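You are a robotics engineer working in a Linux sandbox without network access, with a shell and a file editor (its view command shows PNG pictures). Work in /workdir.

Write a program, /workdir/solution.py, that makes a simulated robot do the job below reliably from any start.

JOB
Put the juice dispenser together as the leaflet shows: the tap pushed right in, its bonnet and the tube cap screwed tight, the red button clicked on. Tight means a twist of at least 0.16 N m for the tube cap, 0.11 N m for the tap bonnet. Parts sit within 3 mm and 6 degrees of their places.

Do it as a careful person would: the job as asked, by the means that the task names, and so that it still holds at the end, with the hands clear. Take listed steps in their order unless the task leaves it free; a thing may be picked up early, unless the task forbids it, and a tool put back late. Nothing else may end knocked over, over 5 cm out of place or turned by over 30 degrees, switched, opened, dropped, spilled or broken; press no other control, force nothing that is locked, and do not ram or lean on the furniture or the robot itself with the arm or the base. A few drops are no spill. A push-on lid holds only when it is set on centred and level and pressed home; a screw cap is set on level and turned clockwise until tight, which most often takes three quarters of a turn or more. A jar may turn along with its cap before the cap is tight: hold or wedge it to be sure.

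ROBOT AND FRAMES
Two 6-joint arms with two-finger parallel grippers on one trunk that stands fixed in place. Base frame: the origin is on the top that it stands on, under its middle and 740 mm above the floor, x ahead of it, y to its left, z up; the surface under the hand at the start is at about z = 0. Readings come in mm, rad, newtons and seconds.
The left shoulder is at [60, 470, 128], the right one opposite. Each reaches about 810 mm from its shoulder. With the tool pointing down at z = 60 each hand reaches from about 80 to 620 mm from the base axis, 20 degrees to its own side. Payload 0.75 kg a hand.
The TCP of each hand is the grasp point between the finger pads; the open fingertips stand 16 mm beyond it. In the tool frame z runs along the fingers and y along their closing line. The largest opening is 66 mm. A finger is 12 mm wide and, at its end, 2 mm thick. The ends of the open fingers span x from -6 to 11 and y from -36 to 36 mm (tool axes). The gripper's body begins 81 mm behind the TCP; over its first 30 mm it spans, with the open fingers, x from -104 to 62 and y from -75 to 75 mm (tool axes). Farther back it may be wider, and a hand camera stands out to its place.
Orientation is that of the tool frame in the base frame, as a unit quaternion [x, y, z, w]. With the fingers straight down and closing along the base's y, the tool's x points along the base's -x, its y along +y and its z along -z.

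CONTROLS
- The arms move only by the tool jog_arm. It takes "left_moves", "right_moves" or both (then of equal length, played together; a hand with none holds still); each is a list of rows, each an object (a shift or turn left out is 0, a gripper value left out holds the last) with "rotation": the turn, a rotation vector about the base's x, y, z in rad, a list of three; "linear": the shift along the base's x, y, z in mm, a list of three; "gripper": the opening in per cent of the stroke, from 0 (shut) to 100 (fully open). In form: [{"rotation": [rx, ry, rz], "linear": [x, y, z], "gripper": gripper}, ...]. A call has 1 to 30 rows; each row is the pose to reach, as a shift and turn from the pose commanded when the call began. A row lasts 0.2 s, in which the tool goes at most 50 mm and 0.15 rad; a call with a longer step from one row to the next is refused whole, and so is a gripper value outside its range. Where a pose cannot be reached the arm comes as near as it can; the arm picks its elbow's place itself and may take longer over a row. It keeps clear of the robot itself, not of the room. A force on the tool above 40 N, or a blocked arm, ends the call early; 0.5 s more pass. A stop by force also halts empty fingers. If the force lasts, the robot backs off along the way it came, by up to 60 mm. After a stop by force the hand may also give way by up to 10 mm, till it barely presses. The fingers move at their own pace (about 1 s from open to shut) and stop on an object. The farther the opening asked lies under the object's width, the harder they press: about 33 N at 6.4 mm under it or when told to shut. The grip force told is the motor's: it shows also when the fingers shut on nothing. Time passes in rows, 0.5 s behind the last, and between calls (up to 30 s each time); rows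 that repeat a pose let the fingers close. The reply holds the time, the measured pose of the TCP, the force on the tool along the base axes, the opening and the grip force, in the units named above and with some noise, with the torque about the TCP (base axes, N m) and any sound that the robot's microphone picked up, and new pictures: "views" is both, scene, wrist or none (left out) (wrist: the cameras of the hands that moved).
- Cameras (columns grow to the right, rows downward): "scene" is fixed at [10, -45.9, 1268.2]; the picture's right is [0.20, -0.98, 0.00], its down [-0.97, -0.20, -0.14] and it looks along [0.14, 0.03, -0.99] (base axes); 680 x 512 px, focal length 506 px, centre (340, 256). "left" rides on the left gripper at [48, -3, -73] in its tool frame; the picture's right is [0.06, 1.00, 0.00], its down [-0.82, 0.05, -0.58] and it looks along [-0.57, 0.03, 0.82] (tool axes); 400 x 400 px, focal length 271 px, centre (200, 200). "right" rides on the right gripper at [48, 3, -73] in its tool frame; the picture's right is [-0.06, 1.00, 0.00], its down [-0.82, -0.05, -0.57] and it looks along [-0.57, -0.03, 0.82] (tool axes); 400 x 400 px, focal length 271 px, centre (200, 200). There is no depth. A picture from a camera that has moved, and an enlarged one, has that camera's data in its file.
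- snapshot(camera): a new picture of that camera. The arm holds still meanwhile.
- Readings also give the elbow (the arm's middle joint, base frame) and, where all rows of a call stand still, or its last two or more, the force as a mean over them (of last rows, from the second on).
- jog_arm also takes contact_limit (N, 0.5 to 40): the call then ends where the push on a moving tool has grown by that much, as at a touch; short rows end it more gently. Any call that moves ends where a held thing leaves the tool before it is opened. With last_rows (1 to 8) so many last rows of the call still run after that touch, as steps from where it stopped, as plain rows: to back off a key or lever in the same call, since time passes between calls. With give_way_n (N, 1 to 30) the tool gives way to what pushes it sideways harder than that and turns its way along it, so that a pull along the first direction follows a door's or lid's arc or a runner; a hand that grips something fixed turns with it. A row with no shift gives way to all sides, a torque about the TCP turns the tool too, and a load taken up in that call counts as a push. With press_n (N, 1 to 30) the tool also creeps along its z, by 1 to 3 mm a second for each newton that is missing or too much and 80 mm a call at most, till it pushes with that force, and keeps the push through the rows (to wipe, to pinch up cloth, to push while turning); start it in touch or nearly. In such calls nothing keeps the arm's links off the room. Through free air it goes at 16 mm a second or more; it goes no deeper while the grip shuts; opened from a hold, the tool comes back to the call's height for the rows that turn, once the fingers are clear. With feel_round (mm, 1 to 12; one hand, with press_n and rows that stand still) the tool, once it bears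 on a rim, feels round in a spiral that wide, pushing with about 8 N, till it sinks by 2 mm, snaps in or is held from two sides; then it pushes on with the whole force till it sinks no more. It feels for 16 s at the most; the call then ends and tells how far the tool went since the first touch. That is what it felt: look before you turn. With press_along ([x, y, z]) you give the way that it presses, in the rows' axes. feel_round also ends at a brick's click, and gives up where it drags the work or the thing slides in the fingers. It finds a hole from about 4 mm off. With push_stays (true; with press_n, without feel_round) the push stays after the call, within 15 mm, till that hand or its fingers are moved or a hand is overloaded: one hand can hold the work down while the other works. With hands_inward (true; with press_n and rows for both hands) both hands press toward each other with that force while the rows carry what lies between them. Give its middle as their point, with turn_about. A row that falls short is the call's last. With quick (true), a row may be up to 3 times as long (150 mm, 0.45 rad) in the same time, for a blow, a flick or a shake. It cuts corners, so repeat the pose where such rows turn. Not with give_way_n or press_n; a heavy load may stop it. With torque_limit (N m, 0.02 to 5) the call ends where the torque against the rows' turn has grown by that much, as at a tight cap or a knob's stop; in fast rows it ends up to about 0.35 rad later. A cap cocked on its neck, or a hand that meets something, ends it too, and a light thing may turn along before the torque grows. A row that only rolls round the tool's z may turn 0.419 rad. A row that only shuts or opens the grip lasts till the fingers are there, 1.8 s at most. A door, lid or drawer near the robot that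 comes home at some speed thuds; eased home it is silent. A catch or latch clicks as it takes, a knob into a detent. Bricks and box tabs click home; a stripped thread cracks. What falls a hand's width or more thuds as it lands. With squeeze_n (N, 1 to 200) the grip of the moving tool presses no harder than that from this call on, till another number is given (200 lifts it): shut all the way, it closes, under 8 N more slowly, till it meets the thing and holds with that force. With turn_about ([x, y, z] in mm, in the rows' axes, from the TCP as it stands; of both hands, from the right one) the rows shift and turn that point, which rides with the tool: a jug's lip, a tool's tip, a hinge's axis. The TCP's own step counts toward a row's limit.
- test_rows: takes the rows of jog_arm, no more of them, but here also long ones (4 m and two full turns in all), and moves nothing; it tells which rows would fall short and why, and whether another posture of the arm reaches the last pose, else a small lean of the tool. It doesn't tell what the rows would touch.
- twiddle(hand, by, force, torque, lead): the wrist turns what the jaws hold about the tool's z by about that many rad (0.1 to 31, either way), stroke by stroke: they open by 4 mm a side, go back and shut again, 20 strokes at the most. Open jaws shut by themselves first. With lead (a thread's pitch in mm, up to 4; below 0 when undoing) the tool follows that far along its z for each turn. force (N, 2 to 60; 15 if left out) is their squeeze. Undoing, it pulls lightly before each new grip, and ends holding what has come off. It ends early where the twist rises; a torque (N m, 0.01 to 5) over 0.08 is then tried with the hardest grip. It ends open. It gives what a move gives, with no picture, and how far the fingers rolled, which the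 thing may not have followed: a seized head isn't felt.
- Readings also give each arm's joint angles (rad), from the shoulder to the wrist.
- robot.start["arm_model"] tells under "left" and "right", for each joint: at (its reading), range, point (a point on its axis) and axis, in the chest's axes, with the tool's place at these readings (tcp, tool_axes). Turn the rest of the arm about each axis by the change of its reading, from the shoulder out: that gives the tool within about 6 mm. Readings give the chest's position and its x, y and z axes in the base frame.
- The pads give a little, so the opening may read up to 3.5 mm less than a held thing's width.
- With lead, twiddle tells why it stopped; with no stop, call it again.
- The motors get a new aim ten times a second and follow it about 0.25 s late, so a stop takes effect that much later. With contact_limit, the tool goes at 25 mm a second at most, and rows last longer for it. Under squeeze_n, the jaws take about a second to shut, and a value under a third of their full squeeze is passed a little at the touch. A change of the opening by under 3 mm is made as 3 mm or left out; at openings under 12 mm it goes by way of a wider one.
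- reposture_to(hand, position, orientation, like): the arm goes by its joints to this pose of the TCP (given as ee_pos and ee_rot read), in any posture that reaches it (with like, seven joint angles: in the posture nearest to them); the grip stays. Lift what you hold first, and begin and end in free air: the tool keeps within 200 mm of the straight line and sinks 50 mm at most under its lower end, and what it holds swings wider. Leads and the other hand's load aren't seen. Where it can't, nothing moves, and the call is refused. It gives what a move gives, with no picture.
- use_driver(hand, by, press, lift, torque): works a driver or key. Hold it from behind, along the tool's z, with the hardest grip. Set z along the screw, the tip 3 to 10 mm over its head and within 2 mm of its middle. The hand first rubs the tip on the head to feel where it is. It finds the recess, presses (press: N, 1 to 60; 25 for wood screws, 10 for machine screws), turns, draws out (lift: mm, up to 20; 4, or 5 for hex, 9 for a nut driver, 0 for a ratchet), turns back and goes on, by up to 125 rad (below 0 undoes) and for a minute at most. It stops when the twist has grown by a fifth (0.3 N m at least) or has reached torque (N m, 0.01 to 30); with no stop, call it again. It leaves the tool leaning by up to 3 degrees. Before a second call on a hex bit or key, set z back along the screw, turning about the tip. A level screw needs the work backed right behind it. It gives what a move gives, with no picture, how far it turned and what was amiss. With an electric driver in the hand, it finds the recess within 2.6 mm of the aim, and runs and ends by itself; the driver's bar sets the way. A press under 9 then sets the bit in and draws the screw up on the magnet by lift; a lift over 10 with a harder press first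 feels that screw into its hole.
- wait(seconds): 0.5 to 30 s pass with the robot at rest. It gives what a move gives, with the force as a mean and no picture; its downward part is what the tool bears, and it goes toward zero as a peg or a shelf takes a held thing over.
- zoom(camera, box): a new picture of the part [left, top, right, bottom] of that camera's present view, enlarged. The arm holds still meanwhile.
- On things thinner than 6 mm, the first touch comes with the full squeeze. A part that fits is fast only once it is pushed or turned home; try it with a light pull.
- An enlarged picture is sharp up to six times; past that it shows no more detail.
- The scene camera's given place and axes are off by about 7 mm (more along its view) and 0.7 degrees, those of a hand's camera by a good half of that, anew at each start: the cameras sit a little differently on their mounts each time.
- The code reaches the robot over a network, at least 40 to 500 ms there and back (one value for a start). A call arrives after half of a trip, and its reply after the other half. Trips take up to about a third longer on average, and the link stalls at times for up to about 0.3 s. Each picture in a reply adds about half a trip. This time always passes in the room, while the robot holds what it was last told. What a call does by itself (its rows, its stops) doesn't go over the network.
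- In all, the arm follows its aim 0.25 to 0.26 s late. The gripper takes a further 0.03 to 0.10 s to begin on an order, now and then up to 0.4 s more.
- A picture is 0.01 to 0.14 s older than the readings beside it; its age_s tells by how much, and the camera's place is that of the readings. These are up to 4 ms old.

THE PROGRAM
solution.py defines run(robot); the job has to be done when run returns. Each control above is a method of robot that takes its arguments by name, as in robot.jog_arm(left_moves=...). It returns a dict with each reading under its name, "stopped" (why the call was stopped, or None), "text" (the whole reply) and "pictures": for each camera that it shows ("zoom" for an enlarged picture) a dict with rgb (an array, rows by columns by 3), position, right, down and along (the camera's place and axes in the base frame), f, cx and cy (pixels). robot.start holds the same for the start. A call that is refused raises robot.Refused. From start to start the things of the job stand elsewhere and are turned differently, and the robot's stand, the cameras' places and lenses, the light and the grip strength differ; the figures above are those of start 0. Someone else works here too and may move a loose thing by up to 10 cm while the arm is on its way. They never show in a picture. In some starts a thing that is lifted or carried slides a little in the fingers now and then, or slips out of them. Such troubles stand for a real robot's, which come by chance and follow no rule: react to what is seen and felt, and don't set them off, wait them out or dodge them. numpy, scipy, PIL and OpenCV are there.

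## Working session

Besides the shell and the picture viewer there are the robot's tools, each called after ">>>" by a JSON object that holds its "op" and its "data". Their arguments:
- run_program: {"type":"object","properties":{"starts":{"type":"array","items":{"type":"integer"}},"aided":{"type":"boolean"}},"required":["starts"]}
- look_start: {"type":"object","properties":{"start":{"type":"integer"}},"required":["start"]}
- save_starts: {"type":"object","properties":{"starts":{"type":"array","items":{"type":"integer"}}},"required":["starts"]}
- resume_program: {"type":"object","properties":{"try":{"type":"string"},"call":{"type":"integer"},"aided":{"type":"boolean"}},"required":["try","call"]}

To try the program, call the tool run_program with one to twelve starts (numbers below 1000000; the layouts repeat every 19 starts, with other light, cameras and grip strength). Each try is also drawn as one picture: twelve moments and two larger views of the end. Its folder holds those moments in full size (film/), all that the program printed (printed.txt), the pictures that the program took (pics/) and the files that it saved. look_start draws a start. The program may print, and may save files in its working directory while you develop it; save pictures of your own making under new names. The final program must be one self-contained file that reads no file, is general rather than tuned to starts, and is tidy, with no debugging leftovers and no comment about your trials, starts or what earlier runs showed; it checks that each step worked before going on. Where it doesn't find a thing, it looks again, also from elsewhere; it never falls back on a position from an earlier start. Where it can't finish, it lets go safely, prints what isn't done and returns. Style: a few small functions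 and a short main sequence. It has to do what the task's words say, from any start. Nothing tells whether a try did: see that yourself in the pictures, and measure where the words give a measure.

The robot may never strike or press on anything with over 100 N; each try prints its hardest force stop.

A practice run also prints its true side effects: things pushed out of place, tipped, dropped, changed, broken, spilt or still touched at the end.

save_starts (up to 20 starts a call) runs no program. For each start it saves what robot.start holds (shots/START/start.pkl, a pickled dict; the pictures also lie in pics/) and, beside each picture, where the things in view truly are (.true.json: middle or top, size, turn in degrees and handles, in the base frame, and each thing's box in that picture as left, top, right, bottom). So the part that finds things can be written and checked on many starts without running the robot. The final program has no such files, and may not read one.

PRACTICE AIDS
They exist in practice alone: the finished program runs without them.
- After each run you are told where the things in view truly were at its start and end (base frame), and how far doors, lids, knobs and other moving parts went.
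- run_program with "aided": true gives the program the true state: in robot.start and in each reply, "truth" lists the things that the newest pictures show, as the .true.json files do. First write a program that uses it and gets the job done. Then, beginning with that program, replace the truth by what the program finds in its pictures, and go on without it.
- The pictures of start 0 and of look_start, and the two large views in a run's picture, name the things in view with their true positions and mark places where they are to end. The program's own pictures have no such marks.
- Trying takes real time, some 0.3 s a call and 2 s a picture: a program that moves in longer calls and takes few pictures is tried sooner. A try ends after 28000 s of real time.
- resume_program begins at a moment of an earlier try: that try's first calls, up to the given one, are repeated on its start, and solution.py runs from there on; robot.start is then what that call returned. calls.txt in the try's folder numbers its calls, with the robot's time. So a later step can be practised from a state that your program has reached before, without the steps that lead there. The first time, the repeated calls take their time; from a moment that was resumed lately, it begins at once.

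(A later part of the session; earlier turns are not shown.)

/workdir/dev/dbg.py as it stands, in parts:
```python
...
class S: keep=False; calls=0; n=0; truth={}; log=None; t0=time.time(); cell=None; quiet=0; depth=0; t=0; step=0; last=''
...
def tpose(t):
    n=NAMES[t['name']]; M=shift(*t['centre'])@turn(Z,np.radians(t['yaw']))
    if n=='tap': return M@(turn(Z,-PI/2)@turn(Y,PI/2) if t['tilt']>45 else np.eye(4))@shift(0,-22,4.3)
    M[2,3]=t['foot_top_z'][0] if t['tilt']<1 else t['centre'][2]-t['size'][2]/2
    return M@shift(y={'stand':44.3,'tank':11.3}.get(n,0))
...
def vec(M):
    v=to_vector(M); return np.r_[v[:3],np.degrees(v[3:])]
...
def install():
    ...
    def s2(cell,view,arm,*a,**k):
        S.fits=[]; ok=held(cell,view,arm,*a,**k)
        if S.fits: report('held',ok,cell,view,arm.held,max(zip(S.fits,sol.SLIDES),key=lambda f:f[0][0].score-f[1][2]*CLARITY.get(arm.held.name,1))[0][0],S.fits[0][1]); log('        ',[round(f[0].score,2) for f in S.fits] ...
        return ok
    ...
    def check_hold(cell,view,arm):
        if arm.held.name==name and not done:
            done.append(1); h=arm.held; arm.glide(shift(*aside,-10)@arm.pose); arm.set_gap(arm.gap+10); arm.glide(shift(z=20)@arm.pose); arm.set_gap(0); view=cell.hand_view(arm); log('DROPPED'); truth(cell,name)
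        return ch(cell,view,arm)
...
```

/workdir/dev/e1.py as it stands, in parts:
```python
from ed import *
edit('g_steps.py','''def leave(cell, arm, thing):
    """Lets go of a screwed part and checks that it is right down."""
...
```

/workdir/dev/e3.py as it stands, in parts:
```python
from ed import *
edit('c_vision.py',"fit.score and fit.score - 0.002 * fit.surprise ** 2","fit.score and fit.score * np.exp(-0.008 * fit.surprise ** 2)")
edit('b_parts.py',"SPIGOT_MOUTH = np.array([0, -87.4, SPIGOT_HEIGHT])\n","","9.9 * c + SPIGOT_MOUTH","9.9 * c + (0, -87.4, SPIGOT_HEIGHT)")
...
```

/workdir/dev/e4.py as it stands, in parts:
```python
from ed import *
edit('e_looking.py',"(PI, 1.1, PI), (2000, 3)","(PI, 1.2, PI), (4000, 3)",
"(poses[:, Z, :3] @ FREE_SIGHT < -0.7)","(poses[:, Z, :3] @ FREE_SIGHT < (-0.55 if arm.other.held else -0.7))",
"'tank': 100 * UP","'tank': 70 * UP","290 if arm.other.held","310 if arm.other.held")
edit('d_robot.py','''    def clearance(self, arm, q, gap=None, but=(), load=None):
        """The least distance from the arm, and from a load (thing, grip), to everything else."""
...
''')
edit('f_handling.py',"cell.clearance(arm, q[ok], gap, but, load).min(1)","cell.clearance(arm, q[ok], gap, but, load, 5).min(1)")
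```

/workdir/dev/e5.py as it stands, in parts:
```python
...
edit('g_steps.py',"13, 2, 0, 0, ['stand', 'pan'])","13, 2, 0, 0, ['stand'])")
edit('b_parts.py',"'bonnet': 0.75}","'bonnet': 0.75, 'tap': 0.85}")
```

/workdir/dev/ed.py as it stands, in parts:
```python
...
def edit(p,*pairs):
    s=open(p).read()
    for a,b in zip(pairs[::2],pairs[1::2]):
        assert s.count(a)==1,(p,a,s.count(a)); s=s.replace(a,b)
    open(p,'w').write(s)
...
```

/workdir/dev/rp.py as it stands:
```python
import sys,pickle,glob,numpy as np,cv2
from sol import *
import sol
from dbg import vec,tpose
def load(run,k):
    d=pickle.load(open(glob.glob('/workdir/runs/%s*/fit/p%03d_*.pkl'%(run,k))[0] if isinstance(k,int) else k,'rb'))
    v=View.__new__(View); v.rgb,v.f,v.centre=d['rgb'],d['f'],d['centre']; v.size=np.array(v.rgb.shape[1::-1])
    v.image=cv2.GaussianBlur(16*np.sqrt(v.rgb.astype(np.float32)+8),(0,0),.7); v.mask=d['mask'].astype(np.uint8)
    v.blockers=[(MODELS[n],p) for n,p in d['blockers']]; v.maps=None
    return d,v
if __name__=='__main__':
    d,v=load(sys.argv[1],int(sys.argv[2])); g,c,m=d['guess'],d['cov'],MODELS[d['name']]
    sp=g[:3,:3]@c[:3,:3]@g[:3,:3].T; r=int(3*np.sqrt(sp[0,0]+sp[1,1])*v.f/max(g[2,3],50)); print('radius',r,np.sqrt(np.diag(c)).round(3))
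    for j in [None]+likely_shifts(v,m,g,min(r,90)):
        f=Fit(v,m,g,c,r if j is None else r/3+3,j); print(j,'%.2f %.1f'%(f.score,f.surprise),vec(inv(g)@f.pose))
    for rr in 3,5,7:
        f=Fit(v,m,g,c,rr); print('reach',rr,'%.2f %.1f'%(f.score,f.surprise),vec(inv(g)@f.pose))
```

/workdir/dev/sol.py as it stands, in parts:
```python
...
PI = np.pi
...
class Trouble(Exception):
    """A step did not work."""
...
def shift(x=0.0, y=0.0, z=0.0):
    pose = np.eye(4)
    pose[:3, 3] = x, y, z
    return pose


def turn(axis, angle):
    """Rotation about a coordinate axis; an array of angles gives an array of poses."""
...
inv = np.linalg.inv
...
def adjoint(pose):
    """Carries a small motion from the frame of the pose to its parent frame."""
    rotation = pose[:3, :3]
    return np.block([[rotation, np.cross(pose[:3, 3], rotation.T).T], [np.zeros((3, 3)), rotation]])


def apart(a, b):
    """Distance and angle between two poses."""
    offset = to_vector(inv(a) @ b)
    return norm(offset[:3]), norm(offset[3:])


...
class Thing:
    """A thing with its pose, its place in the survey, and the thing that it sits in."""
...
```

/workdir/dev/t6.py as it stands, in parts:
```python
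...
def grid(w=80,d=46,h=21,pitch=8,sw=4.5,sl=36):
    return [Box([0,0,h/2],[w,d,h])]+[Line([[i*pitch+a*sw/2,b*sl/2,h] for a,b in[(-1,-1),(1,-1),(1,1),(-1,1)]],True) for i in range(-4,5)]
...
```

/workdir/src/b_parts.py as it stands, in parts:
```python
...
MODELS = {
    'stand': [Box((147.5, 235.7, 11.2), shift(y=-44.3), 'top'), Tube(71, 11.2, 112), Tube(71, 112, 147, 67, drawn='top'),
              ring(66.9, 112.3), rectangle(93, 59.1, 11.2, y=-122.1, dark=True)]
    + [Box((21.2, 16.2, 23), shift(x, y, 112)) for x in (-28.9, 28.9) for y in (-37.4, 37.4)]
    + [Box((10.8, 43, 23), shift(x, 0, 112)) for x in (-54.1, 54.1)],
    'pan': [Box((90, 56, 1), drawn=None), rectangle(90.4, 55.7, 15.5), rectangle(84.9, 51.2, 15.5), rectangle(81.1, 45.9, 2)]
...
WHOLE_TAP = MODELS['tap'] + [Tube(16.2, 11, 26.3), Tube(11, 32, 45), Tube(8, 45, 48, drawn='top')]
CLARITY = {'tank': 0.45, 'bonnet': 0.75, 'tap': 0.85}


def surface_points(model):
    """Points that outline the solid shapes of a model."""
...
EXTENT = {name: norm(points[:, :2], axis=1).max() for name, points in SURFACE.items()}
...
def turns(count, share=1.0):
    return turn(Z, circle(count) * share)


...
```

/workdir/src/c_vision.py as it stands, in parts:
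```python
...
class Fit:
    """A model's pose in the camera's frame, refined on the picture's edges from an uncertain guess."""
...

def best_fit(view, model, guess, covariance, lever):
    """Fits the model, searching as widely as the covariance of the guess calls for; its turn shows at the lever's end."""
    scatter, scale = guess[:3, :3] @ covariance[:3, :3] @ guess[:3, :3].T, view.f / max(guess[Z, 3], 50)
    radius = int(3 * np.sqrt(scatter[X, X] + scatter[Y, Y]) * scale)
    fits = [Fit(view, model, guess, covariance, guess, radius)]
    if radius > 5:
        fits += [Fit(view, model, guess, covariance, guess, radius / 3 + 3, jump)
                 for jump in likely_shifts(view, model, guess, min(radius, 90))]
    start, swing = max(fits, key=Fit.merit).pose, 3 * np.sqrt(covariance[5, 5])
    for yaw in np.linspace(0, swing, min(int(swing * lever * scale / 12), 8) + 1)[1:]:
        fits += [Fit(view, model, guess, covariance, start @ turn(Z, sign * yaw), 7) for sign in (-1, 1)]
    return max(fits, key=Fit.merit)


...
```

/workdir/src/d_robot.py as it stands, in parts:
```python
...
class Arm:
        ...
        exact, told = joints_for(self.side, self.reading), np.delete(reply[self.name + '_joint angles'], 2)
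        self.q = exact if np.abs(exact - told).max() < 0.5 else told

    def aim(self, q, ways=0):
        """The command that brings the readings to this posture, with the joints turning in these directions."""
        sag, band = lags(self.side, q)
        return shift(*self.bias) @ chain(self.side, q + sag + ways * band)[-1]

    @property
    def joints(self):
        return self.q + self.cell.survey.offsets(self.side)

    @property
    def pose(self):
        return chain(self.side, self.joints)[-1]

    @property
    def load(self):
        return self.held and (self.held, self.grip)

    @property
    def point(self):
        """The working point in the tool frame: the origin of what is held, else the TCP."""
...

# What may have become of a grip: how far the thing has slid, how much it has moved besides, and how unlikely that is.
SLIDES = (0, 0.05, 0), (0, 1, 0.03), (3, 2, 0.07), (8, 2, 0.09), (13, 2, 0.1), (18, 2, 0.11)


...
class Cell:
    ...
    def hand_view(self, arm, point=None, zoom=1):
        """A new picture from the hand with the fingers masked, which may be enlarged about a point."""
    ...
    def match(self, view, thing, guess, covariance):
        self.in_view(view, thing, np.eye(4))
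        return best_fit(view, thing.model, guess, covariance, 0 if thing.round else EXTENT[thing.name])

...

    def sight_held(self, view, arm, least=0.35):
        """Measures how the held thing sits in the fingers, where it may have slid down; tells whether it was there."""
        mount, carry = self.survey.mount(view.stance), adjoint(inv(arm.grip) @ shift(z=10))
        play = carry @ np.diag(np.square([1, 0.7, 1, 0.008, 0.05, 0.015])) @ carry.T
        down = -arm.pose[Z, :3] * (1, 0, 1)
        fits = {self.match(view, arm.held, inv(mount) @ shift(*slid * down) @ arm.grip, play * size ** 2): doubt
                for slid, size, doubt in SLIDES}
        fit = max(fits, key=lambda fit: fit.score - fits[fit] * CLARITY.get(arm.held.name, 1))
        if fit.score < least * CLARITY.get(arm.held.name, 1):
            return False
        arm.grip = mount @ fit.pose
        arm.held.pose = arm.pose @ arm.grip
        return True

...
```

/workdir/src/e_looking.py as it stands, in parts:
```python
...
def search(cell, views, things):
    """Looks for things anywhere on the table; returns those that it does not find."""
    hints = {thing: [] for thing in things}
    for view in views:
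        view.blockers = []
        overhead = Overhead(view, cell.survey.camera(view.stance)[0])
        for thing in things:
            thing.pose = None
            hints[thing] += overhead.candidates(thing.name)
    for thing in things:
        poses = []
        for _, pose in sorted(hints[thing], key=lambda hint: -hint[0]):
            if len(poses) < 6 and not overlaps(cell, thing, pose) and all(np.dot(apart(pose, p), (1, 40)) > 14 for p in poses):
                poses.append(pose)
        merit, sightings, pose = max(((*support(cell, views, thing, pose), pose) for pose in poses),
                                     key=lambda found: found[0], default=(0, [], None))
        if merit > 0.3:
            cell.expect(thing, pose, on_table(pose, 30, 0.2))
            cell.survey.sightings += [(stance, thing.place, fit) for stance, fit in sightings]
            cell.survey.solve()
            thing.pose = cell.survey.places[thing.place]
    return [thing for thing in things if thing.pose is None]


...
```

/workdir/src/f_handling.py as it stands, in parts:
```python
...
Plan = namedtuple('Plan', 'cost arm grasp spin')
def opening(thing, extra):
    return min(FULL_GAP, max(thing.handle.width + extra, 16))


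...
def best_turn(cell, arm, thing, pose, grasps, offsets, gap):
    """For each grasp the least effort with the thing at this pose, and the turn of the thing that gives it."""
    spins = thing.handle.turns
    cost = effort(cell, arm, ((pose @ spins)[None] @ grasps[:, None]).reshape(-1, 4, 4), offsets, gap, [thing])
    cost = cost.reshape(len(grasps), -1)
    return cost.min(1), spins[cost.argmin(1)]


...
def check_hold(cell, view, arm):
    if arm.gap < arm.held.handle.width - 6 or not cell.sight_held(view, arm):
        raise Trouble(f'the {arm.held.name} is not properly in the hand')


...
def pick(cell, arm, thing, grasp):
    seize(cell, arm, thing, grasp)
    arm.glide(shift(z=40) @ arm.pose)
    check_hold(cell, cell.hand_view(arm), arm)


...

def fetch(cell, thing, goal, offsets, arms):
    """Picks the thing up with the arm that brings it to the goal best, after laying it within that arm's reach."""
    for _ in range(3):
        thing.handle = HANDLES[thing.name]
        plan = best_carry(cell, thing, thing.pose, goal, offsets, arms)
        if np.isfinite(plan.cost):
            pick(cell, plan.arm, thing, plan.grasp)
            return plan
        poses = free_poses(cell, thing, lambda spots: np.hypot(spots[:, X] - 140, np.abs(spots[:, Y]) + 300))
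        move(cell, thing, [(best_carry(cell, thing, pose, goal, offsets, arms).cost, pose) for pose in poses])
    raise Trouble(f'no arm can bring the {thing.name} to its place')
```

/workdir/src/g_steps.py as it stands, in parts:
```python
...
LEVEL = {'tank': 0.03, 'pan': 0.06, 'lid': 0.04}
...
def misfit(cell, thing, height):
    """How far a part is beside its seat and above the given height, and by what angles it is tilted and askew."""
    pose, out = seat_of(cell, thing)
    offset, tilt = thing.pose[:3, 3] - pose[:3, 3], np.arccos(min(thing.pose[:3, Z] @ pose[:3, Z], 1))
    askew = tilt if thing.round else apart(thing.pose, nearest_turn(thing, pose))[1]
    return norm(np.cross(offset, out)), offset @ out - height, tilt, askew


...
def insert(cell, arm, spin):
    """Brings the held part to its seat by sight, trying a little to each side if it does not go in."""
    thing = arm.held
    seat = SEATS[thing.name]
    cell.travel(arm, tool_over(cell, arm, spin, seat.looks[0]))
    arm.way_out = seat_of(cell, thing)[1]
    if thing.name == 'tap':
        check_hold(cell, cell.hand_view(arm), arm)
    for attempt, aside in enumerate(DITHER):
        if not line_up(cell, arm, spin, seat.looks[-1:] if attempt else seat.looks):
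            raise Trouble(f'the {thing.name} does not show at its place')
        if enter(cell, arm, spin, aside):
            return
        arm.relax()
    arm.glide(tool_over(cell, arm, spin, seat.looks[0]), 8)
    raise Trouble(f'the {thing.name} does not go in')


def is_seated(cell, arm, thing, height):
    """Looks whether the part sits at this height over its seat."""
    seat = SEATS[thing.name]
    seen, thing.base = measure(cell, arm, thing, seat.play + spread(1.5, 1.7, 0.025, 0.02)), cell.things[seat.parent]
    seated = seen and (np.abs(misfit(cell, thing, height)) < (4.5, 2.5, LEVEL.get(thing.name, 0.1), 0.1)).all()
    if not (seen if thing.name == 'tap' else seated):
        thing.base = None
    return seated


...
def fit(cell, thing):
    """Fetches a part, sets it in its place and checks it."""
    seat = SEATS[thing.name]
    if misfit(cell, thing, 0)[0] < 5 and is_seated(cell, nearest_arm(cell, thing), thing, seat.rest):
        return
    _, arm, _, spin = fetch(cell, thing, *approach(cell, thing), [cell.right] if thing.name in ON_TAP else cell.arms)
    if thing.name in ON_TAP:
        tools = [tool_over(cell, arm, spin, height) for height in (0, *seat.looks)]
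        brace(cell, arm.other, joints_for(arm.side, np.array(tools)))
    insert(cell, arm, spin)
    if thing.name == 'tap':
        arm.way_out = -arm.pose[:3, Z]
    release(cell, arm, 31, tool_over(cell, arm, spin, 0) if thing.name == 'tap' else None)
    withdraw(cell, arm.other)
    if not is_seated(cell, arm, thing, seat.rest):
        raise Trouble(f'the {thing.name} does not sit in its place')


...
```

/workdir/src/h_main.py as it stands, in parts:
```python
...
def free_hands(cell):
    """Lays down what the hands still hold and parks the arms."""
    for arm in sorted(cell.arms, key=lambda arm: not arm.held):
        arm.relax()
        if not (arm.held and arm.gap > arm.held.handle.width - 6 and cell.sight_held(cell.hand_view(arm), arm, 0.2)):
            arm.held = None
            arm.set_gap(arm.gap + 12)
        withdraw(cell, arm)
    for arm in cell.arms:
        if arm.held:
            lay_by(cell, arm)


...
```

View /workdir/pics/a.png

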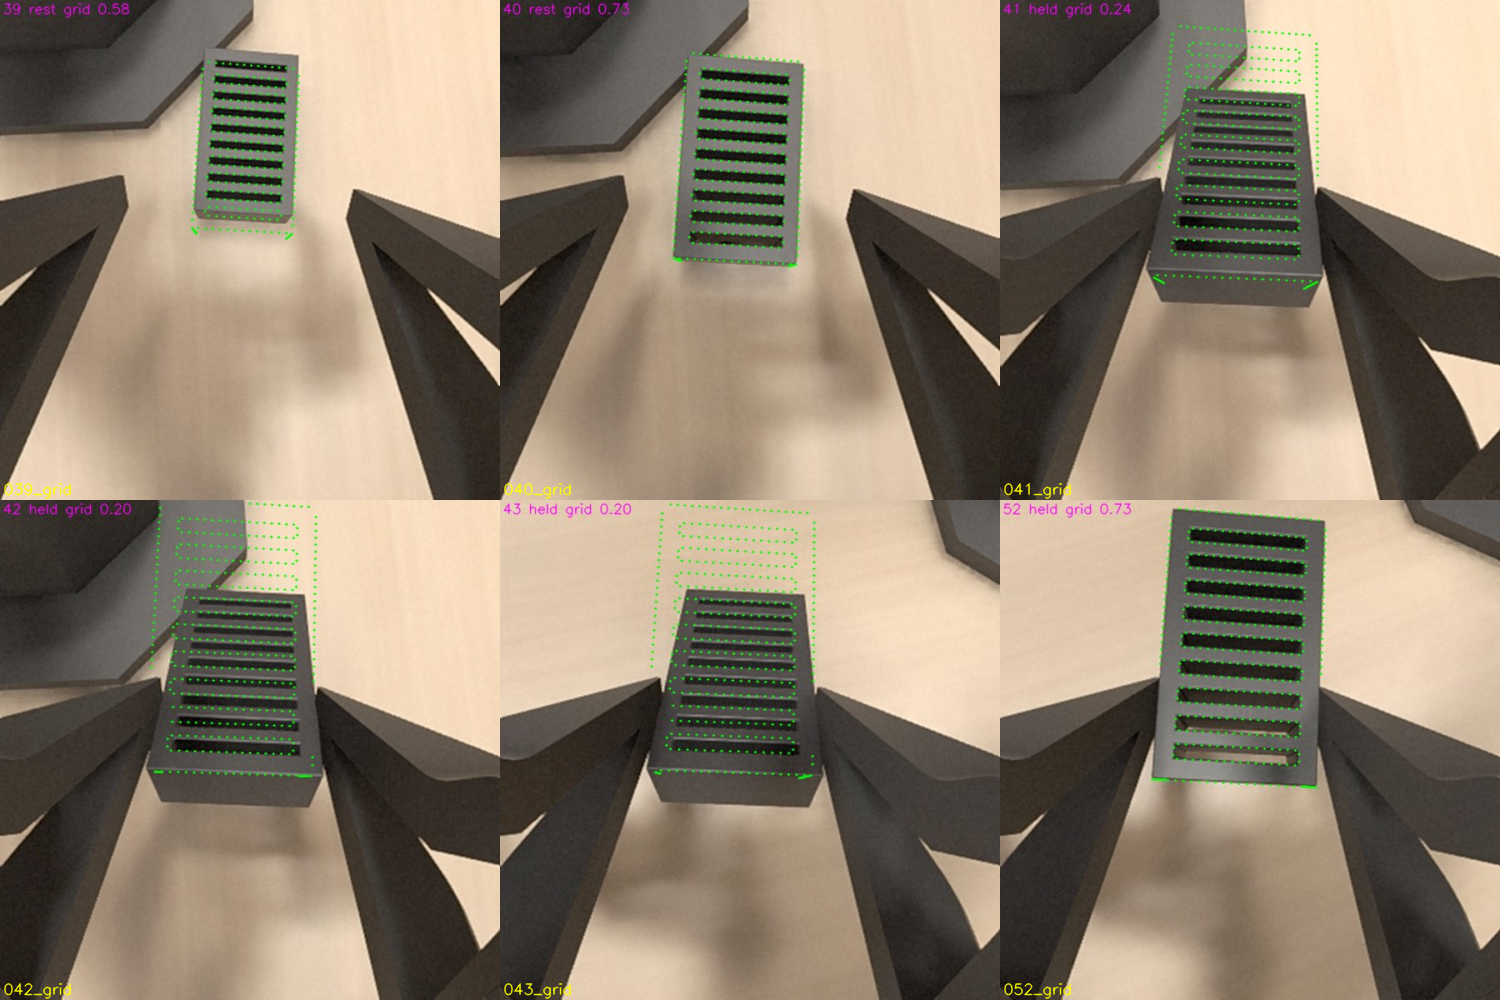

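```bash
cd /workdir/runs; grep -H "STOP: [^N]" */log.txt | cut -c1-230 | tail -30; echo; grep -H "not properly in the hand" */log.txt | cut -c1-150 | tail -30; echo; for r in 080_start103 080_start105 080_start108 078_start82; do ../dev/lg $r "pick .* tank" "insert" all | grep " g0" | head -2; done; grep -h " g0 " 080_start103/log.txt | awk '{for(i=1;i<=NF;i++) if($i=="gap") printf "%s ",$(i+1)}'
```

```text
040_start16/log.txt:  #73 t=217 jog_arm {} STOP: stopped in row 2 (right hand): the force on the tool passed its limit at 48 N (the readings are from after the stop); the commanded pose is now the measured one | stops so far: 1, t
041_start16/log.txt:  #59 t=135 jog_arm {} STOP: stopped in row 3 (right hand): the force on the tool passed its limit at 56 N (the readings are from after the stop); the commanded pose is now the measured one | stops so far: 1, t
041_start16/log.txt:  #60 t=137 jog_arm {} STOP: stopped in row 3 (right hand): the force on the tool passed its limit at 47 N (the readings are from after the stop); the commanded pose is now the measured one | stops so far: 2, t
041_start16/log.txt:  #63 t=141 jog_arm {} STOP: stopped in row 2 (right hand): the force on the tool passed its limit at 48 N (the readings are from after the stop); the commanded pose is now the measured one | stops so far: 3, t
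041_start16/log.txt:  #64 t=142 jog_arm {} STOP: stopped in row 3 (right hand): the force on the tool passed its limit at 40 N (the readings are from after the stop); the commanded pose is now the measured one | stops so far: 4, t
041_start16/log.txt:  #65 t=144 jog_arm {} STOP: stopped in row 3 (right hand): the force on the tool passed its limit at 47 N (the readings are from after the stop); the commanded pose is now the measured one | stops so far: 5, t
041_start16/log.txt:  #66 t=145 jog_arm {} STOP: stopped in row 3 (right hand): the force on the tool passed its limit at 47 N (the readings are from after the stop); the commanded pose is now the measured one | stops so far: 6, t
041_start16/log.txt:  #68 t=148 jog_arm {} STOP: stopped in row 3 (right hand): the force on the tool passed its limit at 41 N (the readings are from after the stop); the commanded pose is now the measured one | stops so far: 7, t
041_start16/log.txt:  #70 t=151 jog_arm {} STOP: stopped in row 2 (right hand): the force on the tool passed its limit at 51 N (the readings are from after the stop); the commanded pose is now the measured one | stops so far: 8, t
041_start16/log.txt:  #74 t=156 jog_arm {} STOP: stopped in row 2 (right hand): the force on the tool passed its limit at 50 N (the readings are from after the stop); the commanded pose is now the measured one | stops so far: 9, t
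041_start16/log.txt:  #76 t=159 jog_arm {} STOP: stopped in row 2 (right hand): the force on the tool passed its limit at 62 N (the readings are from after the stop); the commanded pose is now the measured one | stops so far: 10, 
041_start16/log.txt:  #77 t=161 jog_arm {} STOP: stopped in row 3 (right hand): the force on the tool passed its limit at 45 N (the readings are from after the stop); the commanded pose is now the measured one | stops so far: 11, 
041_start16/log.txt:  #78 t=162 jog_arm {} STOP: stopped in row 3 (right hand): the force on the tool passed its limit at 42 N (the readings are from after the stop); the commanded pose is now the measured one | stops so far: 12, 
041_start16/log.txt:  #80 t=165 jog_arm {} STOP: stopped in row 2 (right hand): the force on the tool passed its limit at 45 N (the readings are from after the stop); the commanded pose is now the measured one | stops so far: 13, 
075_start76/log.txt:  !! #545 STOP: stopped in row 1 (right hand): the arm was blocked; the commanded pose is now the measured one | stops so far: 1 / stopped in row 1 (right hand): the arm was blocked; the commanded pose is now t
075_start76/log.txt:  !! #585 STOP: stopped in row 5 (right hand): the held thing left the tool; the commanded pose is now the measured one | stops so far: 1 / stopped in row 5 (right hand): the held thing left the tool; the comma
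075_start76/log.txt:  !! #655 STOP: stopped in row 1 (right hand): the arm was blocked; the commanded pose is now the measured one | stops so far: 2 / stopped in row 1 (right hand): the arm was blocked; the commanded pose is now t
075_start88/log.txt:  !! #462 STOP: stopped in row 1 (right hand): the arm was blocked; the commanded pose is now the measured one | stops so far: 1 / stopped in row 1 (right hand): the arm was blocked; the commanded pose is now t
075_start88/log.txt:  !! #557 STOP: stopped in row 1 (right hand): the arm was blocked; the commanded pose is now the measured one | stops so far: 2 / stopped in row 1 (right hand): the arm was blocked; the commanded pose is now t
077_start88/log.txt:  !! #276 STOP: stopped in row 5 (left hand): the held thing left the tool; the commanded pose is now the measured one | stopped in row 5 (left hand): the held thing left the tool; the commanded pose is now the
077_start88/log.txt:  !! #654 STOP: stopped in row 5 (left hand): the held thing left the tool; the commanded pose is now the measured one | stopped in row 5 (left hand): the held thing left the tool; the commanded pose is now the
080_start103/log.txt:  !! #70 STOP: stopped in row 5 (left hand): the held thing left the tool; the commanded pose is now the measured one | stopped in row 5 (left hand): the held thing left the tool; the commanded pose is now the

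068_start16/log.txt:XXXX pick raised: the block is not properly in the hand ['pick', 'check_hold']
068_start16/log.txt:XXXX pick raised: the block is not properly in the hand ['pick', 'check_hold']
068_start3/log.txt:XXXX pick raised: the block is not properly in the hand ['pick', 'check_hold']
068_start3/log.txt:XXXX pick raised: the block is not properly in the hand ['pick', 'check_hold']
068_start3/log.txt:XXXX pick raised: the block is not properly in the hand ['pick', 'check_hold']
075_start87/log.txt:XXXX insert raised: the bonnet is not properly in the hand ['insert', 'look_at_seat', 'check_hold']
080_start102/log.txt:XXXX pick raised: the grid is not properly in the hand ['pick', 'check_hold']
080_start102/log.txt:XXXX put_down raised: the grid is not properly in the hand ['put_down', 'check_hold']
080_start105/log.txt:XXXX pick raised: the plunger is not properly in the hand ['pick', 'check_hold', 'check_hold']
080_start108/log.txt:XXXX pick raised: the plunger is not properly in the hand ['pick', 'check_hold', 'check_hold']

 . #455 t894 jog_ l 1 g0 [545.1 272.1 111.8] F [-2. 1. 2.] M [0.04, -0.06, 0.04] gap 3.1 lead 9 
 . #289 t654 jog_ l 1 g0 [436.5 139. 111.8] F [-2. 2. 2.] M [0.02, 0.03, -0.01] gap 3.2 lead 7 
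 . #217 t463 jog_ l 1 g0 [432.8 187.3 111.5] F [-2. 1. 2.] M [-0.04, -0.15, 0.05] gap 3.1 lead 6 
 . #238 t515 jog_ l 1 g0 [300. 239.7 30.9] F [2. -1. 3.] M [0.09, 0.18, 0.02] gap 44.9 lead 3 
 . #300 t580 jog_ l 1 g0 [506.8 269.8 111.7] F [6. -3. -1.] M [0.19, -0.05, 0.01] gap 2.9 lead 19 
55.0 54.9 5.7 5.4 5.5 5.5 5.7 55.0 45.0 45.0 55.4 3.1 54.8 55.2 5.7 0.0 31.6 0.0 31.9 31.2 32.1 31.6 31.6 31.9 31.9 31.9 31.3 31.5 32.2 21.1 0.0 39.3 47.9 47.9 47.9 48.0 46.6 47.9 47.7 32.1 25.1 
```

```bash
cd /workdir/dev; ./lg 080_start105 "DROPPED" "STEP 7" | head -70 | cut -c1-170
```

```text
DROPPED
 TRUTH plunger [222.0, -577.0, 6.0] yaw 98.0 tilt 90 [-2.0, 15.0] in seat [642.6 35. -167. -0. -0. -177. ]
XXXX pick raised: the plunger is not properly in the hand ['pick', 'check_hold', 'check_hold']
> recover #493 t1194
 fit 117 rest ok l stand score 0.68 n 463 sur 0.6 moved [-0.1 -0.1 -0. 0. -0.2 0. ] vs truth [0.9 -0.6 0.3 -0.1 -0.2 0.1]
 fit 118 rest ok l stand score 0.63 n 405 sur 0.6 moved [0.4 -0.2 -0.1 0.1 -0. 0.1] vs truth [1.2 -0.8 0.2 -0. -0.1 0.2]
 fit 119 rest ok r plunger score 0.40 n 106 sur 3.1 moved [7.2 5.3 -0.1 -6.9 3.2 0. ] vs truth [-10.9 207.3 77.5 6.7 -2.7 90. ]
 fit 120 rest FAIL r plunger score 0.07 n 113 sur 4.5 moved [0.8 4.7 4.9 -0.4 0.1 -0.1] vs truth [-5.9 206.2 81.8 7.1 -2.9 90. ]
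 fit 121 rest FAIL r plunger score 0.11 n 104 sur 1.4 moved [-0.2 -0.4 -4. 0.2 -0.1 0. ] vs truth [-11.9 208. 73.7 6.5 -2.7 90. ]
-> find plunger #518 t1280
--> find holder #518 t1280
---> search #530 t1324
 search holder [228.5 -333.7 -0.2] yaw -95 err [-3.5 -1.7 -0.2]
 fit 122 rest FAIL r plunger score 0.29 n 84 sur 1.8 moved [2.1 5.1 -0.2 -0.4 0.1 0. ] vs truth [-12.5 207.7 28.6 0.5 -0.2 90. ]
 fit 123 rest FAIL r plunger score 0.20 n 87 sur 3.0 moved [6.8 -5.7 -0.8 0.5 0.4 0. ] vs truth [-23.7 204. 28. -0.4 -0.4 90. ]
 fit 124 rest FAIL r plunger score 0.17 n 90 sur 2.8 moved [-3.6 -7.6 -0.7 0.4 -0.4 0. ] vs truth [-24.7 214.5 28.2 -0.2 0.4 90. ]
--> search #549 t1388
 search plunger [240.6 -574.1 6.1] yaw -169 err [18.6 2.9 25.1]
=== STEP 6 fit the plunger #549 t1388
> fetch plunger #549 t1388
-> move plunger #549 t1388
--> pick right plunger #549 t1388
 fit 125 rest FAIL r plunger score 0.40 n 98 sur 0.6 moved [1.2 -0.3 -1.2 1.1 3.7 -0. ] vs truth [19.5 4.3 25.1 -56.8 -7.3 90. ]
XXXX pick raised: the plunger is not where it was ['pick', 'spot']
> recover #551 t1423
 fit 126 rest ok l stand score 0.69 n 455 sur 0.4 moved [0.1 0.4 0.1 -0.1 -0.1 -0.1] vs truth [1.3 -0.4 0.3 -0.1 -0.2 0.1]
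 fit 127 rest ok l stand score 0.65 n 374 sur 0.8 moved [-0.2 0.1 -0.2 0. 0. 0.3] vs truth [1.1 -0.2 0. -0. -0.1 0.3]
 fit 128 rest FAIL r plunger score 0.34 n 101 sur 1.3 moved [1.7 -0.1 -2.7 2.9 0.3 -0. ] vs truth [20.9 5.1 24.7 -56.3 -10. 90. ]
 fit 129 rest ok r plunger score 0.43 n 116 sur 1.4 moved [2.1 1. -1.2 -4.1 1.4 -0.1] vs truth [19.5 4.8 23.5 -56.1 -11. 90. ]
 fit 130 rest FAIL r plunger score 0.34 n 110 sur 2.8 moved [-3.4 5. -0.3 3.7 1.9 0. ] vs truth [20.8 0.2 19.8 -56.7 -8.1 90. ]
-> find plunger #572 t1489
--> find holder #572 t1489
---> search #583 t1529
 search holder [228.5 -334.1 -0.2] yaw -95 err [-3.5 -2.1 -0.2]
 fit 131 rest FAIL r plunger score 0.30 n 85 sur 1.8 moved [0.7 5.4 -0.2 -0.4 0.2 -0. ] vs truth [-12. 208.7 28.6 0.5 -0.3 90. ]
 fit 132 rest FAIL r plunger score 0.19 n 90 sur 2.7 moved [5.6 -5.9 -0.7 0.4 0.4 0. ] vs truth [-23.7 204.7 28.1 -0.3 -0.4 90. ]
 fit 133 rest FAIL r plunger score 0.17 n 84 sur 3.0 moved [-3.1 -8.4 -0.8 0.4 -0.2 0. ] vs truth [-25.5 213.6 28. -0.2 0.2 90. ]
--> search #601 t1595
 search plunger [246.7 -572.2 6.1] yaw 0 err [24.7 4.8 25.1]
=== STEP 6 fit the plunger #601 t1595
> fetch plunger #601 t1595
-> move plunger #601 t1595
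--> pick right plunger #601 t1595
 fit 134 rest ok r plunger score 0.42 n 100 sur 1.6 moved [4.8 -2.6 4.5 3.6 6.8 0. ] vs truth [20.2 -0.7 25.1 -56.8 -7.8 90. ]
 fit 135 rest FAIL r plunger score 0.36 n 113 sur 0.1 moved [-0.2 0.1 -0. 0.1 0.2 -0. ] vs truth [20.3 -0.5 25.1 -56.7 -8. 90. ]
XXXX pick raised: the plunger is not where it was ['pick', 'spot']
> recover #605 t1632
 fit 136 rest ok l stand score 0.73 n 523 sur 0.6 moved [-0.3 -0.3 0.3 -0.1 0.1 -0.3] vs truth [0.7 -0.6 0.3 -0.1 0. -0. ]
 fit 137 rest ok l stand score 0.62 n 459 sur 1.1 moved [0.3 -0.1 0.1 -0.2 -0.2 0.2] vs truth [1.1 -0.6 0.1 -0.3 -0.2 0.2]
 fit 138 rest FAIL r plunger score 0.37 n 100 sur 0.7 moved [0.4 -0.1 -1.8 -1.2 0.3 0. ] vs truth [22.1 -0.9 25.1 -56.8 -7.5 90. ]
 fit 139 rest ok r plunger score 0.45 n 114 sur 0.7 moved [0.2 -1. -0.5 2. 1.2 0. ] vs truth [20.8 -1.3 24.2 -56.5 -9.7 90. ]
 fit 140 rest FAIL r plunger score 0.34 n 110 sur 1.6 moved [-1. -0.6 1.2 -0.9 -0.5 -0. ] vs truth [19.5 -0.9 23.2 -56.6 -8.9 90. ]
-> find plunger #625 t1690
--> find holder #625 t1690
---> search #638 t1743
 search holder [228.7 -333.8 -0.2] yaw -95 err [-3.3 -1.8 -0.2]
 fit 141 rest FAIL r plunger score 0.31 n 84 sur 1.7 moved [-0.4 4.8 -0.2 -0.6 0. 0. ] vs truth [-12.3 210. 28.7 0.8 -0.1 90. ]
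 fit 142 rest FAIL r plunger score 0.19 n 85 sur 2.8 moved [6.2 -5.3 -0.7 0.6 0.4 0. ] vs truth [-23. 204.3 28.2 -0.5 -0.3 90. ]
 fit 143 rest FAIL r plunger score 0.18 n 84 sur 2.9 moved [-2.5 -8.2 -0.7 0.4 -0.2 0. ] vs truth [-25.2 213.2 28.2 -0.3 0.2 90. ]
--> search #656 t1808
 search plunger [192.8 -582.1 6. ] yaw -171 err [-29.2 -5.1 25. ]
=== STEP 6 fit the plunger #656 t1808
> fetch plunger #656 t1808
-> pick right plunger #656 t1808
 fit 144 rest ok r plunger score 0.57 n 96 sur 0.2 moved [0.1 0.1 0.5 0.4 0.6 -0. ] vs truth [-28.7 -5. 24.9 56.7 8.1 90. ]
 fit 145 rest ok r plunger score 0.60 n 107 sur 0.2 moved [-0.2 0.2 0.3 0.2 0.3 -0. ] vs truth [-28.4 -4.7 24.8 56.8 7.8 90. ]
 fit 146 held ok r plunger score 0.60 n 87 sur 1.4 moved [-0.6 1. -0.1 0.8 -0.4 -0. ] vs truth [-28.6 -4.9 23.8 56.8 7.4 91. ]
 [0.32, 0.6, 0.58, 0.53, 0.51, 0.41]
> brace left #665 t1825
> insert right #674 t1843
```

```bash
cd /workdir/dev; cat > /tmp/e.py <<'E'
from ed import *
edit('b_parts.py',"CLARITY = {'tank': 0.45, 'bonnet': 0.75, 'tap': 0.85}\n",
"""CLARITY = {'tank': 0.45, 'bonnet': 0.75, 'tap': 0.85}
# Moves after which a part looks much as before.
LOOKALIKES = {'grid': [shift(x) for x in (-16, -8, 8, 16)], 'plunger': [shift(z=50) @ turn(X, PI)]}
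""")
edit('c_vision.py',"def best_fit(view, model, guess, covariance, lever):","def best_fit(view, model, guess, covariance, lever, lookalikes):",
"""for sign in (-1, 1)]
    return max(fits, key=Fit.merit)""","""for sign in (-1, 1)]
    start = max(fits, key=Fit.merit).pose
    return max(fits + [Fit(view, model, guess, covariance, start @ move, 5) for move in lookalikes], key=Fit.merit)""")
edit('d_robot.py',"0 if thing.round else EXTENT[thing.name])","0 if thing.round else EXTENT[thing.name],\n                        LOOKALIKES.get(thing.name, []))",
"""# What may have become of a grip: how far the thing has slid, how much it has moved besides, and how unlikely that is.
SLIDES = (0, 0.05, 0), (0, 1, 0.03), (3, 2, 0.07), (8, 2, 0.09), (13, 2, 0.1), (18, 2, 0.11)
""","""# What may have become of a grip: how far the thing has slid and swung, how much it has moved besides, and how unlikely that is.
SLIDES = ([(0, 0, 0.05, 0), (0, 0, 1, 0.03), (3, 0, 2, 0.07), (8, 0, 2, 0.09), (13, 0, 2, 0.1), (18, 0, 2, 0.11)]
          + [(2, swung, 2, 0.18) for swung in (-0.7, -0.45, -0.22, 0.22, 0.45, 0.7)])
""",
'''where it may have slid down; tells whether it was there."""
        mount, carry = self.survey.mount(view.stance), adjoint(inv(arm.grip) @ shift(z=10))
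''','''where it may have slipped; tells whether it was there."""
        mount, pads = self.survey.mount(view.stance), shift(z=10)
        carry, down = adjoint(inv(arm.grip) @ pads), -arm.pose[Z, :3] * (1, 0, 1)
''',
"""        down = -arm.pose[Z, :3] * (1, 0, 1)
        fits = {self.match(view, arm.held, inv(mount) @ shift(*slid * down) @ arm.grip, play * size ** 2): doubt
                for slid, size, doubt in SLIDES}
""","""        fits = {self.match(view, arm.held, inv(mount) @ shift(*slid * down) @ pads @ turn(Y, swung) @ inv(pads) @ arm.grip,
                           play * size ** 2): doubt for slid, swung, size, doubt in SLIDES}
""",
"""    @property
    def point(self):""",'''    @property
    def grips(self):
        """Whether the fingers still rest on what they took."""
        return self.held and self.gap > max(self.held.handle.width - 6, 1)

    @property
    def point(self):''')
edit('e_looking.py',"""        merit, sightings, pose = max(((*support""","""        poses += [pose @ move for pose in poses[:2] for move in LOOKALIKES.get(thing.name, [])]
        merit, sightings, pose = max(((*support""")
edit('f_handling.py',"if arm.gap < arm.held.handle.width - 6 or not cell.sight_held(view, arm):","if not (arm.grips and cell.sight_held(view, arm)):",
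"""    check_hold(cell, cell.hand_view(arm), arm)
    tool = pose @ inv(arm.grip)""","""    cell.sight_held(cell.hand_view(arm), arm)
    tool = pose @ inv(arm.grip)""",
"""            pick(cell, plan.arm, thing, plan.grasp)
            return plan
""","""            pick(cell, plan.arm, thing, plan.grasp)
            return plan if apart(inv(plan.grasp), plan.arm.grip)[1] < 0.2 else replan(cell, plan.arm, goal, offsets)
""",
"def fetch(cell",'''def replan(cell, arm, goal, offsets):
    """How the arm brings a thing to the goal as it now sits in the fingers."""
    grasp = inv(arm.grip)
    (cost,), (spin,) = best_turn(cell, arm, arm.held, goal, grasp[None], offsets, opening(arm.held, 4))
    if np.isinf(cost):
        raise Trouble(f'the {arm.held.name} has swung too far in the fingers')
    return Plan(cost, arm, grasp, spin)


def fetch(cell''')
edit('h_main.py',"if not (arm.held and arm.gap > arm.held.handle.width - 6 and cell.sight_held(cell.hand_view(arm), arm, 0.2)):","if not arm.grips:")
edit('d_robot.py',"def sight_held(self, view, arm, least=0.35):","def sight_held(self, view, arm):","if fit.score < least * CLARITY.get(arm.held.name, 1):","if fit.score < 0.35 * CLARITY.get(arm.held.name, 1):")
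edit('g_steps.py',"< (4.5, 2.5, LEVEL","< (7, 2.5, LEVEL","if misfit(cell, thing, 0)[0] < 5 and is_seated","if misfit(cell, thing, 0)[0] < 12 and is_seated")
E
PYTHONPATH=. python3 /tmp/e.py; grep -n "least" ../src/*.py; sed -i 's/f\[0\]\[0\].score-f\[1\]\[2\]/f[0][0].score-f[1][3]/' dbg.py; python3 build.py
cat > t28.py <<'E'
from rp import *
import time
np.set_printoptions(precision=1,suppress=True,linewidth=200)
n=0;t=time.time()
for f in sorted(glob.glob('/workdir/runs/0[78]*/fit/p*grid.pkl')):
    name='grid'
    d,v=load('',f)
    if d['held']: continue
    a=best_fit(v,MODELS[name],d['guess'],d['cov'],EXTENT[name],[]); b=best_fit(v,MODELS[name],d['guess'],d['cov'],EXTENT[name],LOOKALIKES[name]); n+=1
    if np.dot(apart(a.pose,b.pose),(1,57))>1.5 and d['truth'] or b.score<.55:
        T=tpose(d['truth']); e=lambda f:min((vec(inv(T@s)@d['camera']@f.pose) for s in turns(2)),key=lambda v:abs(v[5]))
        print(f[14:-4],'%.2f'%a.score,e(a),'-> %.2f %.1f'%(b.score,b.surprise),e(b))
print(n,time.time()-t)
E
OMP_NUM_THREADS=1 python3 t28.py
```

```text
../src/d_robot.py:292:    def sight(self, view, thing, least=0.4):
../src/d_robot.py:295:        if fit.score < least * CLARITY.get(thing.name, 1) or fit.surprise > 6:
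../src/d_robot.py:317:        """The least distance from the arm, padded but for the fingers, and from a load (thing, grip) to everything else."""
../src/f_handling.py:28:    """For each grasp the least effort with the thing at this pose, and the turn of the thing that gives it."""
../src/f_handling.py:134:        least, best = np.inf, None
../src/f_handling.py:136:            if later + 1 < least:
../src/f_handling.py:138:                if plan.cost + later < least:
../src/f_handling.py:139:                    least, best, goal = plan.cost + later, plan, pose @ plan.spin
070_start58/fit/p025_grid 0.02 [-34.2 115.2  -0.5   0.    0.   -6.9] -> 0.02 3.6 [-26.5 114.1  -0.3   0.   -0.   -6.9]
070_start58/fit/p026_grid 0.01 [-5.5 84.4 -1.2  3.   2.  -0.1] -> 0.01 4.0 [-5.5 84.4 -1.2  3.   2.  -0.1]
070_start58/fit/p027_grid 0.00 [-12.6  98.4   0.2  -0.1  -0.5  -0. ] -> 0.00 0.2 [-12.6  98.4   0.2  -0.1  -0.5  -0. ]
070_start58/fit/p028_grid 0.08 [-12.7  83.6   9.1  -1.4  -0.3  -0.1] -> 0.08 4.6 [-12.7  83.6   9.1  -1.4  -0.3  -0.1]
070_start58/fit/p039_grid 0.54 [ 1.5  4.  -1.2  0.8 -0.8  0.3] -> 0.54 3.2 [ 1.5  4.  -1.2  0.8 -0.8  0.3]
070_start58/fit/p041_grid 0.51 [ 1.8  3.9 -2.   0.4  0.2 -0.2] -> 0.51 3.6 [ 1.8  3.9 -2.   0.4  0.2 -0.2]
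070_start60/fit/p037_grid 0.50 [-3.2 -4.3 -1.3 -0.1 -0.3  0.4] -> 0.50 1.3 [-3.2 -4.3 -1.3 -0.1 -0.3  0.4]
070_start73/fit/p035_grid 0.47 [-1.8 -4.6 -1.3 -1.2 -0.8  0. ] -> 0.47 3.8 [-1.8 -4.6 -1.3 -1.2 -0.8  0. ]
070_start73/fit/p037_grid 0.52 [-1.2 -3.9 -1.4 -0.9 -1.1 -0.1] -> 0.52 1.1 [-1.2 -3.9 -1.4 -0.9 -1.1 -0.1]
075_start76/fit/p025_grid 0.53 [-1.6  0.3 -0.5 -0.   0.4 -0.4] -> 0.53 1.5 [-1.6  0.3 -0.5 -0.   0.4 -0.4]
075_start76/fit/p033_grid 0.42 [ 4.1  4.8 -4.9 -0.  -0.6 -0.8] -> 0.51 1.2 [-1.5  4.7 -2.4  0.1  0.1 -0.9]
075_start76/fit/p035_grid 0.31 [ 3.2  5.9 -3.7  0.1 -0.5 -0.9] -> 0.31 1.2 [ 3.2  5.9 -3.7  0.1 -0.5 -0.9]
075_start76/fit/p037_grid 0.47 [ 3.4  4.3 -4.  -0.  -0.6 -0.8] -> 0.47 0.5 [ 3.4  4.3 -4.  -0.  -0.6 -0.8]
075_start76/fit/p055_grid 0.43 [-5.   3.6  1.9  0.1 -1.4 -0.2] -> 0.43 2.0 [-5.   3.6  1.9  0.1 -1.4 -0.2]
075_start76/fit/p059_grid 0.40 [-0.6  3.8  3.3  0.6 -1.3 -0.3] -> 0.40 1.6 [-0.6  3.8  3.3  0.6 -1.3 -0.3]
075_start76/fit/p061_grid 0.52 [-0.6  3.7  0.1  1.5  0.9 -0.6] -> 0.52 1.4 [-0.6  3.7  0.1  1.5  0.9 -0.6]
075_start81/fit/p080_grid 0.50 [-2.   4.  -1.2  0.1 -0.7  0.3] -> 0.50 2.3 [-2.   4.  -1.2  0.1 -0.7  0.3]
075_start88/fit/p061_grid 0.51 [ 8.1  0.7 -0.5 -2.1  0.8  0.3] -> 0.51 1.8 [ 8.1  0.7 -0.5 -2.1  0.8  0.3]
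075_start88/fit/p063_grid 0.54 [ 0.5  1.9 -2.7 -0.9  0.1  0.3] -> 0.54 3.4 [ 0.5  1.9 -2.7 -0.9  0.1  0.3]
077_start80/fit/p039_grid 0.53 [-6.1  1.8 -0.9 -0.5 -0.4 -0.4] -> 0.53 2.9 [-6.1  1.8 -0.9 -0.5 -0.4 -0.4]
077_start81/fit/p050_grid 0.51 [-3.4  4.1  0.2 -0.1 -0.2 -0. ] -> 0.51 0.5 [-3.4  4.1  0.2 -0.1 -0.2 -0. ]
077_start81/fit/p053_grid 0.52 [-3.3  3.4 -0.7  0.1  0.2  0.1] -> 0.52 1.1 [-3.3  3.4 -0.7  0.1  0.2  0.1]
077_start88/fit/p076_grid 0.52 [-1.3  2.2 -1.3 -0.2  9.   0. ] -> 0.52 3.1 [-1.3  2.2 -1.3 -0.2  9.   0. ]
077_start88/fit/p079_grid 0.48 [-1.1  0.6 -1.5 -0.2  8.8 -0.1] -> 0.48 1.5 [-1.1  0.6 -1.5 -0.2  8.8 -0.1]
077_start88/fit/p083_grid 0.43 [-0.4  0.5 -1.1 -0.6  7.1  0.3] -> 0.43 1.6 [-0.4  0.5 -1.1 -0.6  7.1  0.3]
077_start88/fit/p084_grid 0.48 [-1.   0.9 -0.8 -0.2  8.   0.2] -> 0.48 2.5 [-1.   0.9 -0.8 -0.2  8.   0.2]
077_start88/fit/p090_grid 0.54 [-0.8  1.2 -0.4  0.1  8.1 -0.6] -> 0.54 2.3 [-0.8  1.2 -0.4  0.1  8.1 -0.6]
077_start88/fit/p093_grid 0.39 [-0.8  0.9 -0.5  0.1  7.7 -0.3] -> 0.39 0.5 [-0.8  0.9 -0.5  0.1  7.7 -0.3]
077_start88/fit/p139_grid 0.27 [ 2.9 14.1 33.6  7.1 -0.1  0.4] -> 0.27 5.2 [ 2.9 14.1 33.6  7.1 -0.1  0.4]
077_start88/fit/p140_grid 0.28 [-18.7  10.1  29.4  -7.1  11.8  -5.4] -> 0.33 6.8 [-23.2   9.   27.2  -6.4  10.   -4.5]
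077_start88/fit/p141_grid 0.34 [-18.9 -14.2  25.6  -2.2   9.   -1.4] -> 0.34 6.5 [-18.9 -14.2  25.6  -2.2   9.   -1.4]
077_start88/fit/p156_grid 0.52 [-0.8 -1.1 -0.2  0.1  0.7  0.2] -> 0.52 2.1 [-0.8 -1.1 -0.2  0.1  0.7  0.2]
077_start88/fit/p159_grid 0.55 [-0.9 -1.1  0.1 -0.1  0.6  0.5] -> 0.55 1.1 [-0.9 -1.1  0.1 -0.1  0.6  0.5]
078_start82/fit/p044_grid 0.55 [ 3.1  5.   3.9  2.1 -0.9  1.3] -> 0.55 1.4 [ 3.1  5.   3.9  2.1 -0.9  1.3]
080_start102/fit/p039_grid 0.58 [-4.5  1.  -0.2  0.  -0.1  0.2] -> 0.68 5.4 [ 3.5  1.1 -0.2  0.  -0.2  0.3]
080_start102/fit/p047_grid 0.39 [-2.6 -9.9 24.7  4.5  9.2  2.3] -> 0.47 8.1 [-9.8 -9.9 24.1  4.3  9.9  2.3]
080_start102/fit/p048_grid 0.16 [10.7 10.6 28.4  2.2  1.1 -0.5] -> 0.16 3.7 [18.7  9.  30.2 -2.2 -0.9  0.7]
080_start102/fit/p049_grid 0.43 [26.1  3.4 25.1 -0.8 -6.7  1.1] -> 0.43 4.9 [26.1  3.4 25.1 -0.8 -6.7  1.1]
080_start102/fit/p060_grid 0.52 [-6.   1.6  0.5  0.4  0.7 -0.2] -> 0.52 3.5 [-6.   1.6  0.5  0.4  0.7 -0.2]
080_start103/fit/p065_grid 0.53 [-0.6  1.   4.1  0.2  3.8 -0.7] -> 0.53 2.7 [-0.6  1.   4.1  0.2  3.8 -0.7]
080_start108/fit/p059_grid 0.48 [ 0.9 -6.7 -2.  -0.3 -0.7 -0.6] -> 0.48 4.6 [ 0.9 -6.7 -2.  -0.3 -0.7 -0.6]
080_start108/fit/p064_grid 0.65 [-5.9 -5.  -2.9  0.2 -0.7 -0.9] -> 0.73 0.3 [ 1.4 -5.1 -1.7 -0.3  0.2 -1. ]
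080_start108/fit/p065_grid 0.42 [-6.4 -5.9 -0.7 -0.2 -1.4 -0.9] -> 0.42 2.2 [-6.4 -5.9 -0.7 -0.2 -1.4 -0.9]
080_start108/fit/p066_grid 0.48 [-5.5 -5.2 -0.4 -0.1 -2.  -0.9] -> 0.48 1.8 [-5.5 -5.2 -0.4 -0.1 -2.  -0.9]
080_start108/fit/p079_grid 0.49 [ 2.1 -4.3  0.6  0.7 -0.5 -0.8] -> 0.49 1.1 [ 2.1 -4.3  0.6  0.7 -0.5 -0.8]
170 113.75178098678589
```

```bash
cd /workdir/dev; grep -n "\.sight(" ../src/*.py | grep -v "sight(view, [a-z]*)" ; cat > t29.py <<'E'
from rp import *
import time
np.set_printoptions(precision=1,suppress=True,linewidth=200)
n=0;t=time.time()
mount=shift(48,0,-73); u,_,w=np.linalg.svd(np.c_[[0,1,0],[-.82,0,-.575],[-.575,0,.82]]); mount[:3,:3]=u@w; pads=shift(z=10)
for f in sorted(glob.glob('/workdir/runs/%s*/fit/p*.pkl'%sys.argv[1])):
    name=f.split('_')[-1][:-4]
    if name=='stand': continue
    d,v=load('',f)
    if not d['held']: continue
    grip=mount@d['guess']; tool=d['camera']@inv(mount); down=-tool[Z,:3]*(1,0,1); play=d['cov']/.05**2
    fits=[best_fit(v,MODELS[name],inv(mount)@shift(*s*down)@pads@turn(Y,a)@inv(pads)@grip,play*z*z,0 if Thing(name).round else EXTENT[name],LOOKALIKES.get(name,[])) for s,a,z,_ in SLIDES]; n+=1
    m=np.array([f.score/CLARITY.get(name,1)-s[3] for f,s in zip(fits,SLIDES)])
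    if m[6:].max()>m[:6].max()-.08: print(f[14:-4],m.argmax(),(100*m).round(),vec(inv(d['guess'])@fits[m.argmax()].pose),d['truth'] and d['truth']['tilt'])
print(n,time.time()-t)
E
export OMP_NUM_THREADS=1; (timeout 550 python3 t29.py 080_start102 > /tmp/o1 2>&1 &  timeout 550 python3 t29.py 080_start103 > /tmp/o2 2>&1; wait); cat /tmp/o1 /tmp/o2
```

```text
../src/f_handling.py:56:    if not cell.sight(cell.hand_view(arm), thing):
../src/g_steps.py:458:    cell.sight(cell.hand_view(arm, tap.pose[:3, 3], 2), tap)
080_start102/fit/p041_grid 7 [10. 21. 18. 17. 18. 17. 18. 45.  9.  5. 11.  9.] [-10.9  -1.   -9.5  -1.5  26.6  -0.1] 26
080_start102/fit/p042_grid 7 [11. 17. 18. 16. 15. 16. 13. 45.  9.  5. 10.  9.] [-11.1  -1.   -9.5  -1.6  26.9  -0.1] 26
080_start102/fit/p043_grid 7 [17. 17. 15. 11. 13. 16. 11. 43.  5. -0. 10.  9.] [-14.4  -2.7 -11.2  -1.1  28.2  -0.9] 28
080_start102/fit/p044_grid 7 [17. 17. 16. 11. 17. 16. 12. 39.  6.  1.  9.  8.] [-14.3  -3.3 -10.4  -1.2  28.4  -0.8] 28
080_start102/fit/p093_tap 1 [31. 88. 87. 70. 39. 28. 24. 34. 77. 76. 52. 86.] [-0.2  0.6 -1.2  1.  -0.   1. ] 90
36 71.51592564582825
40 77.37238645553589
```

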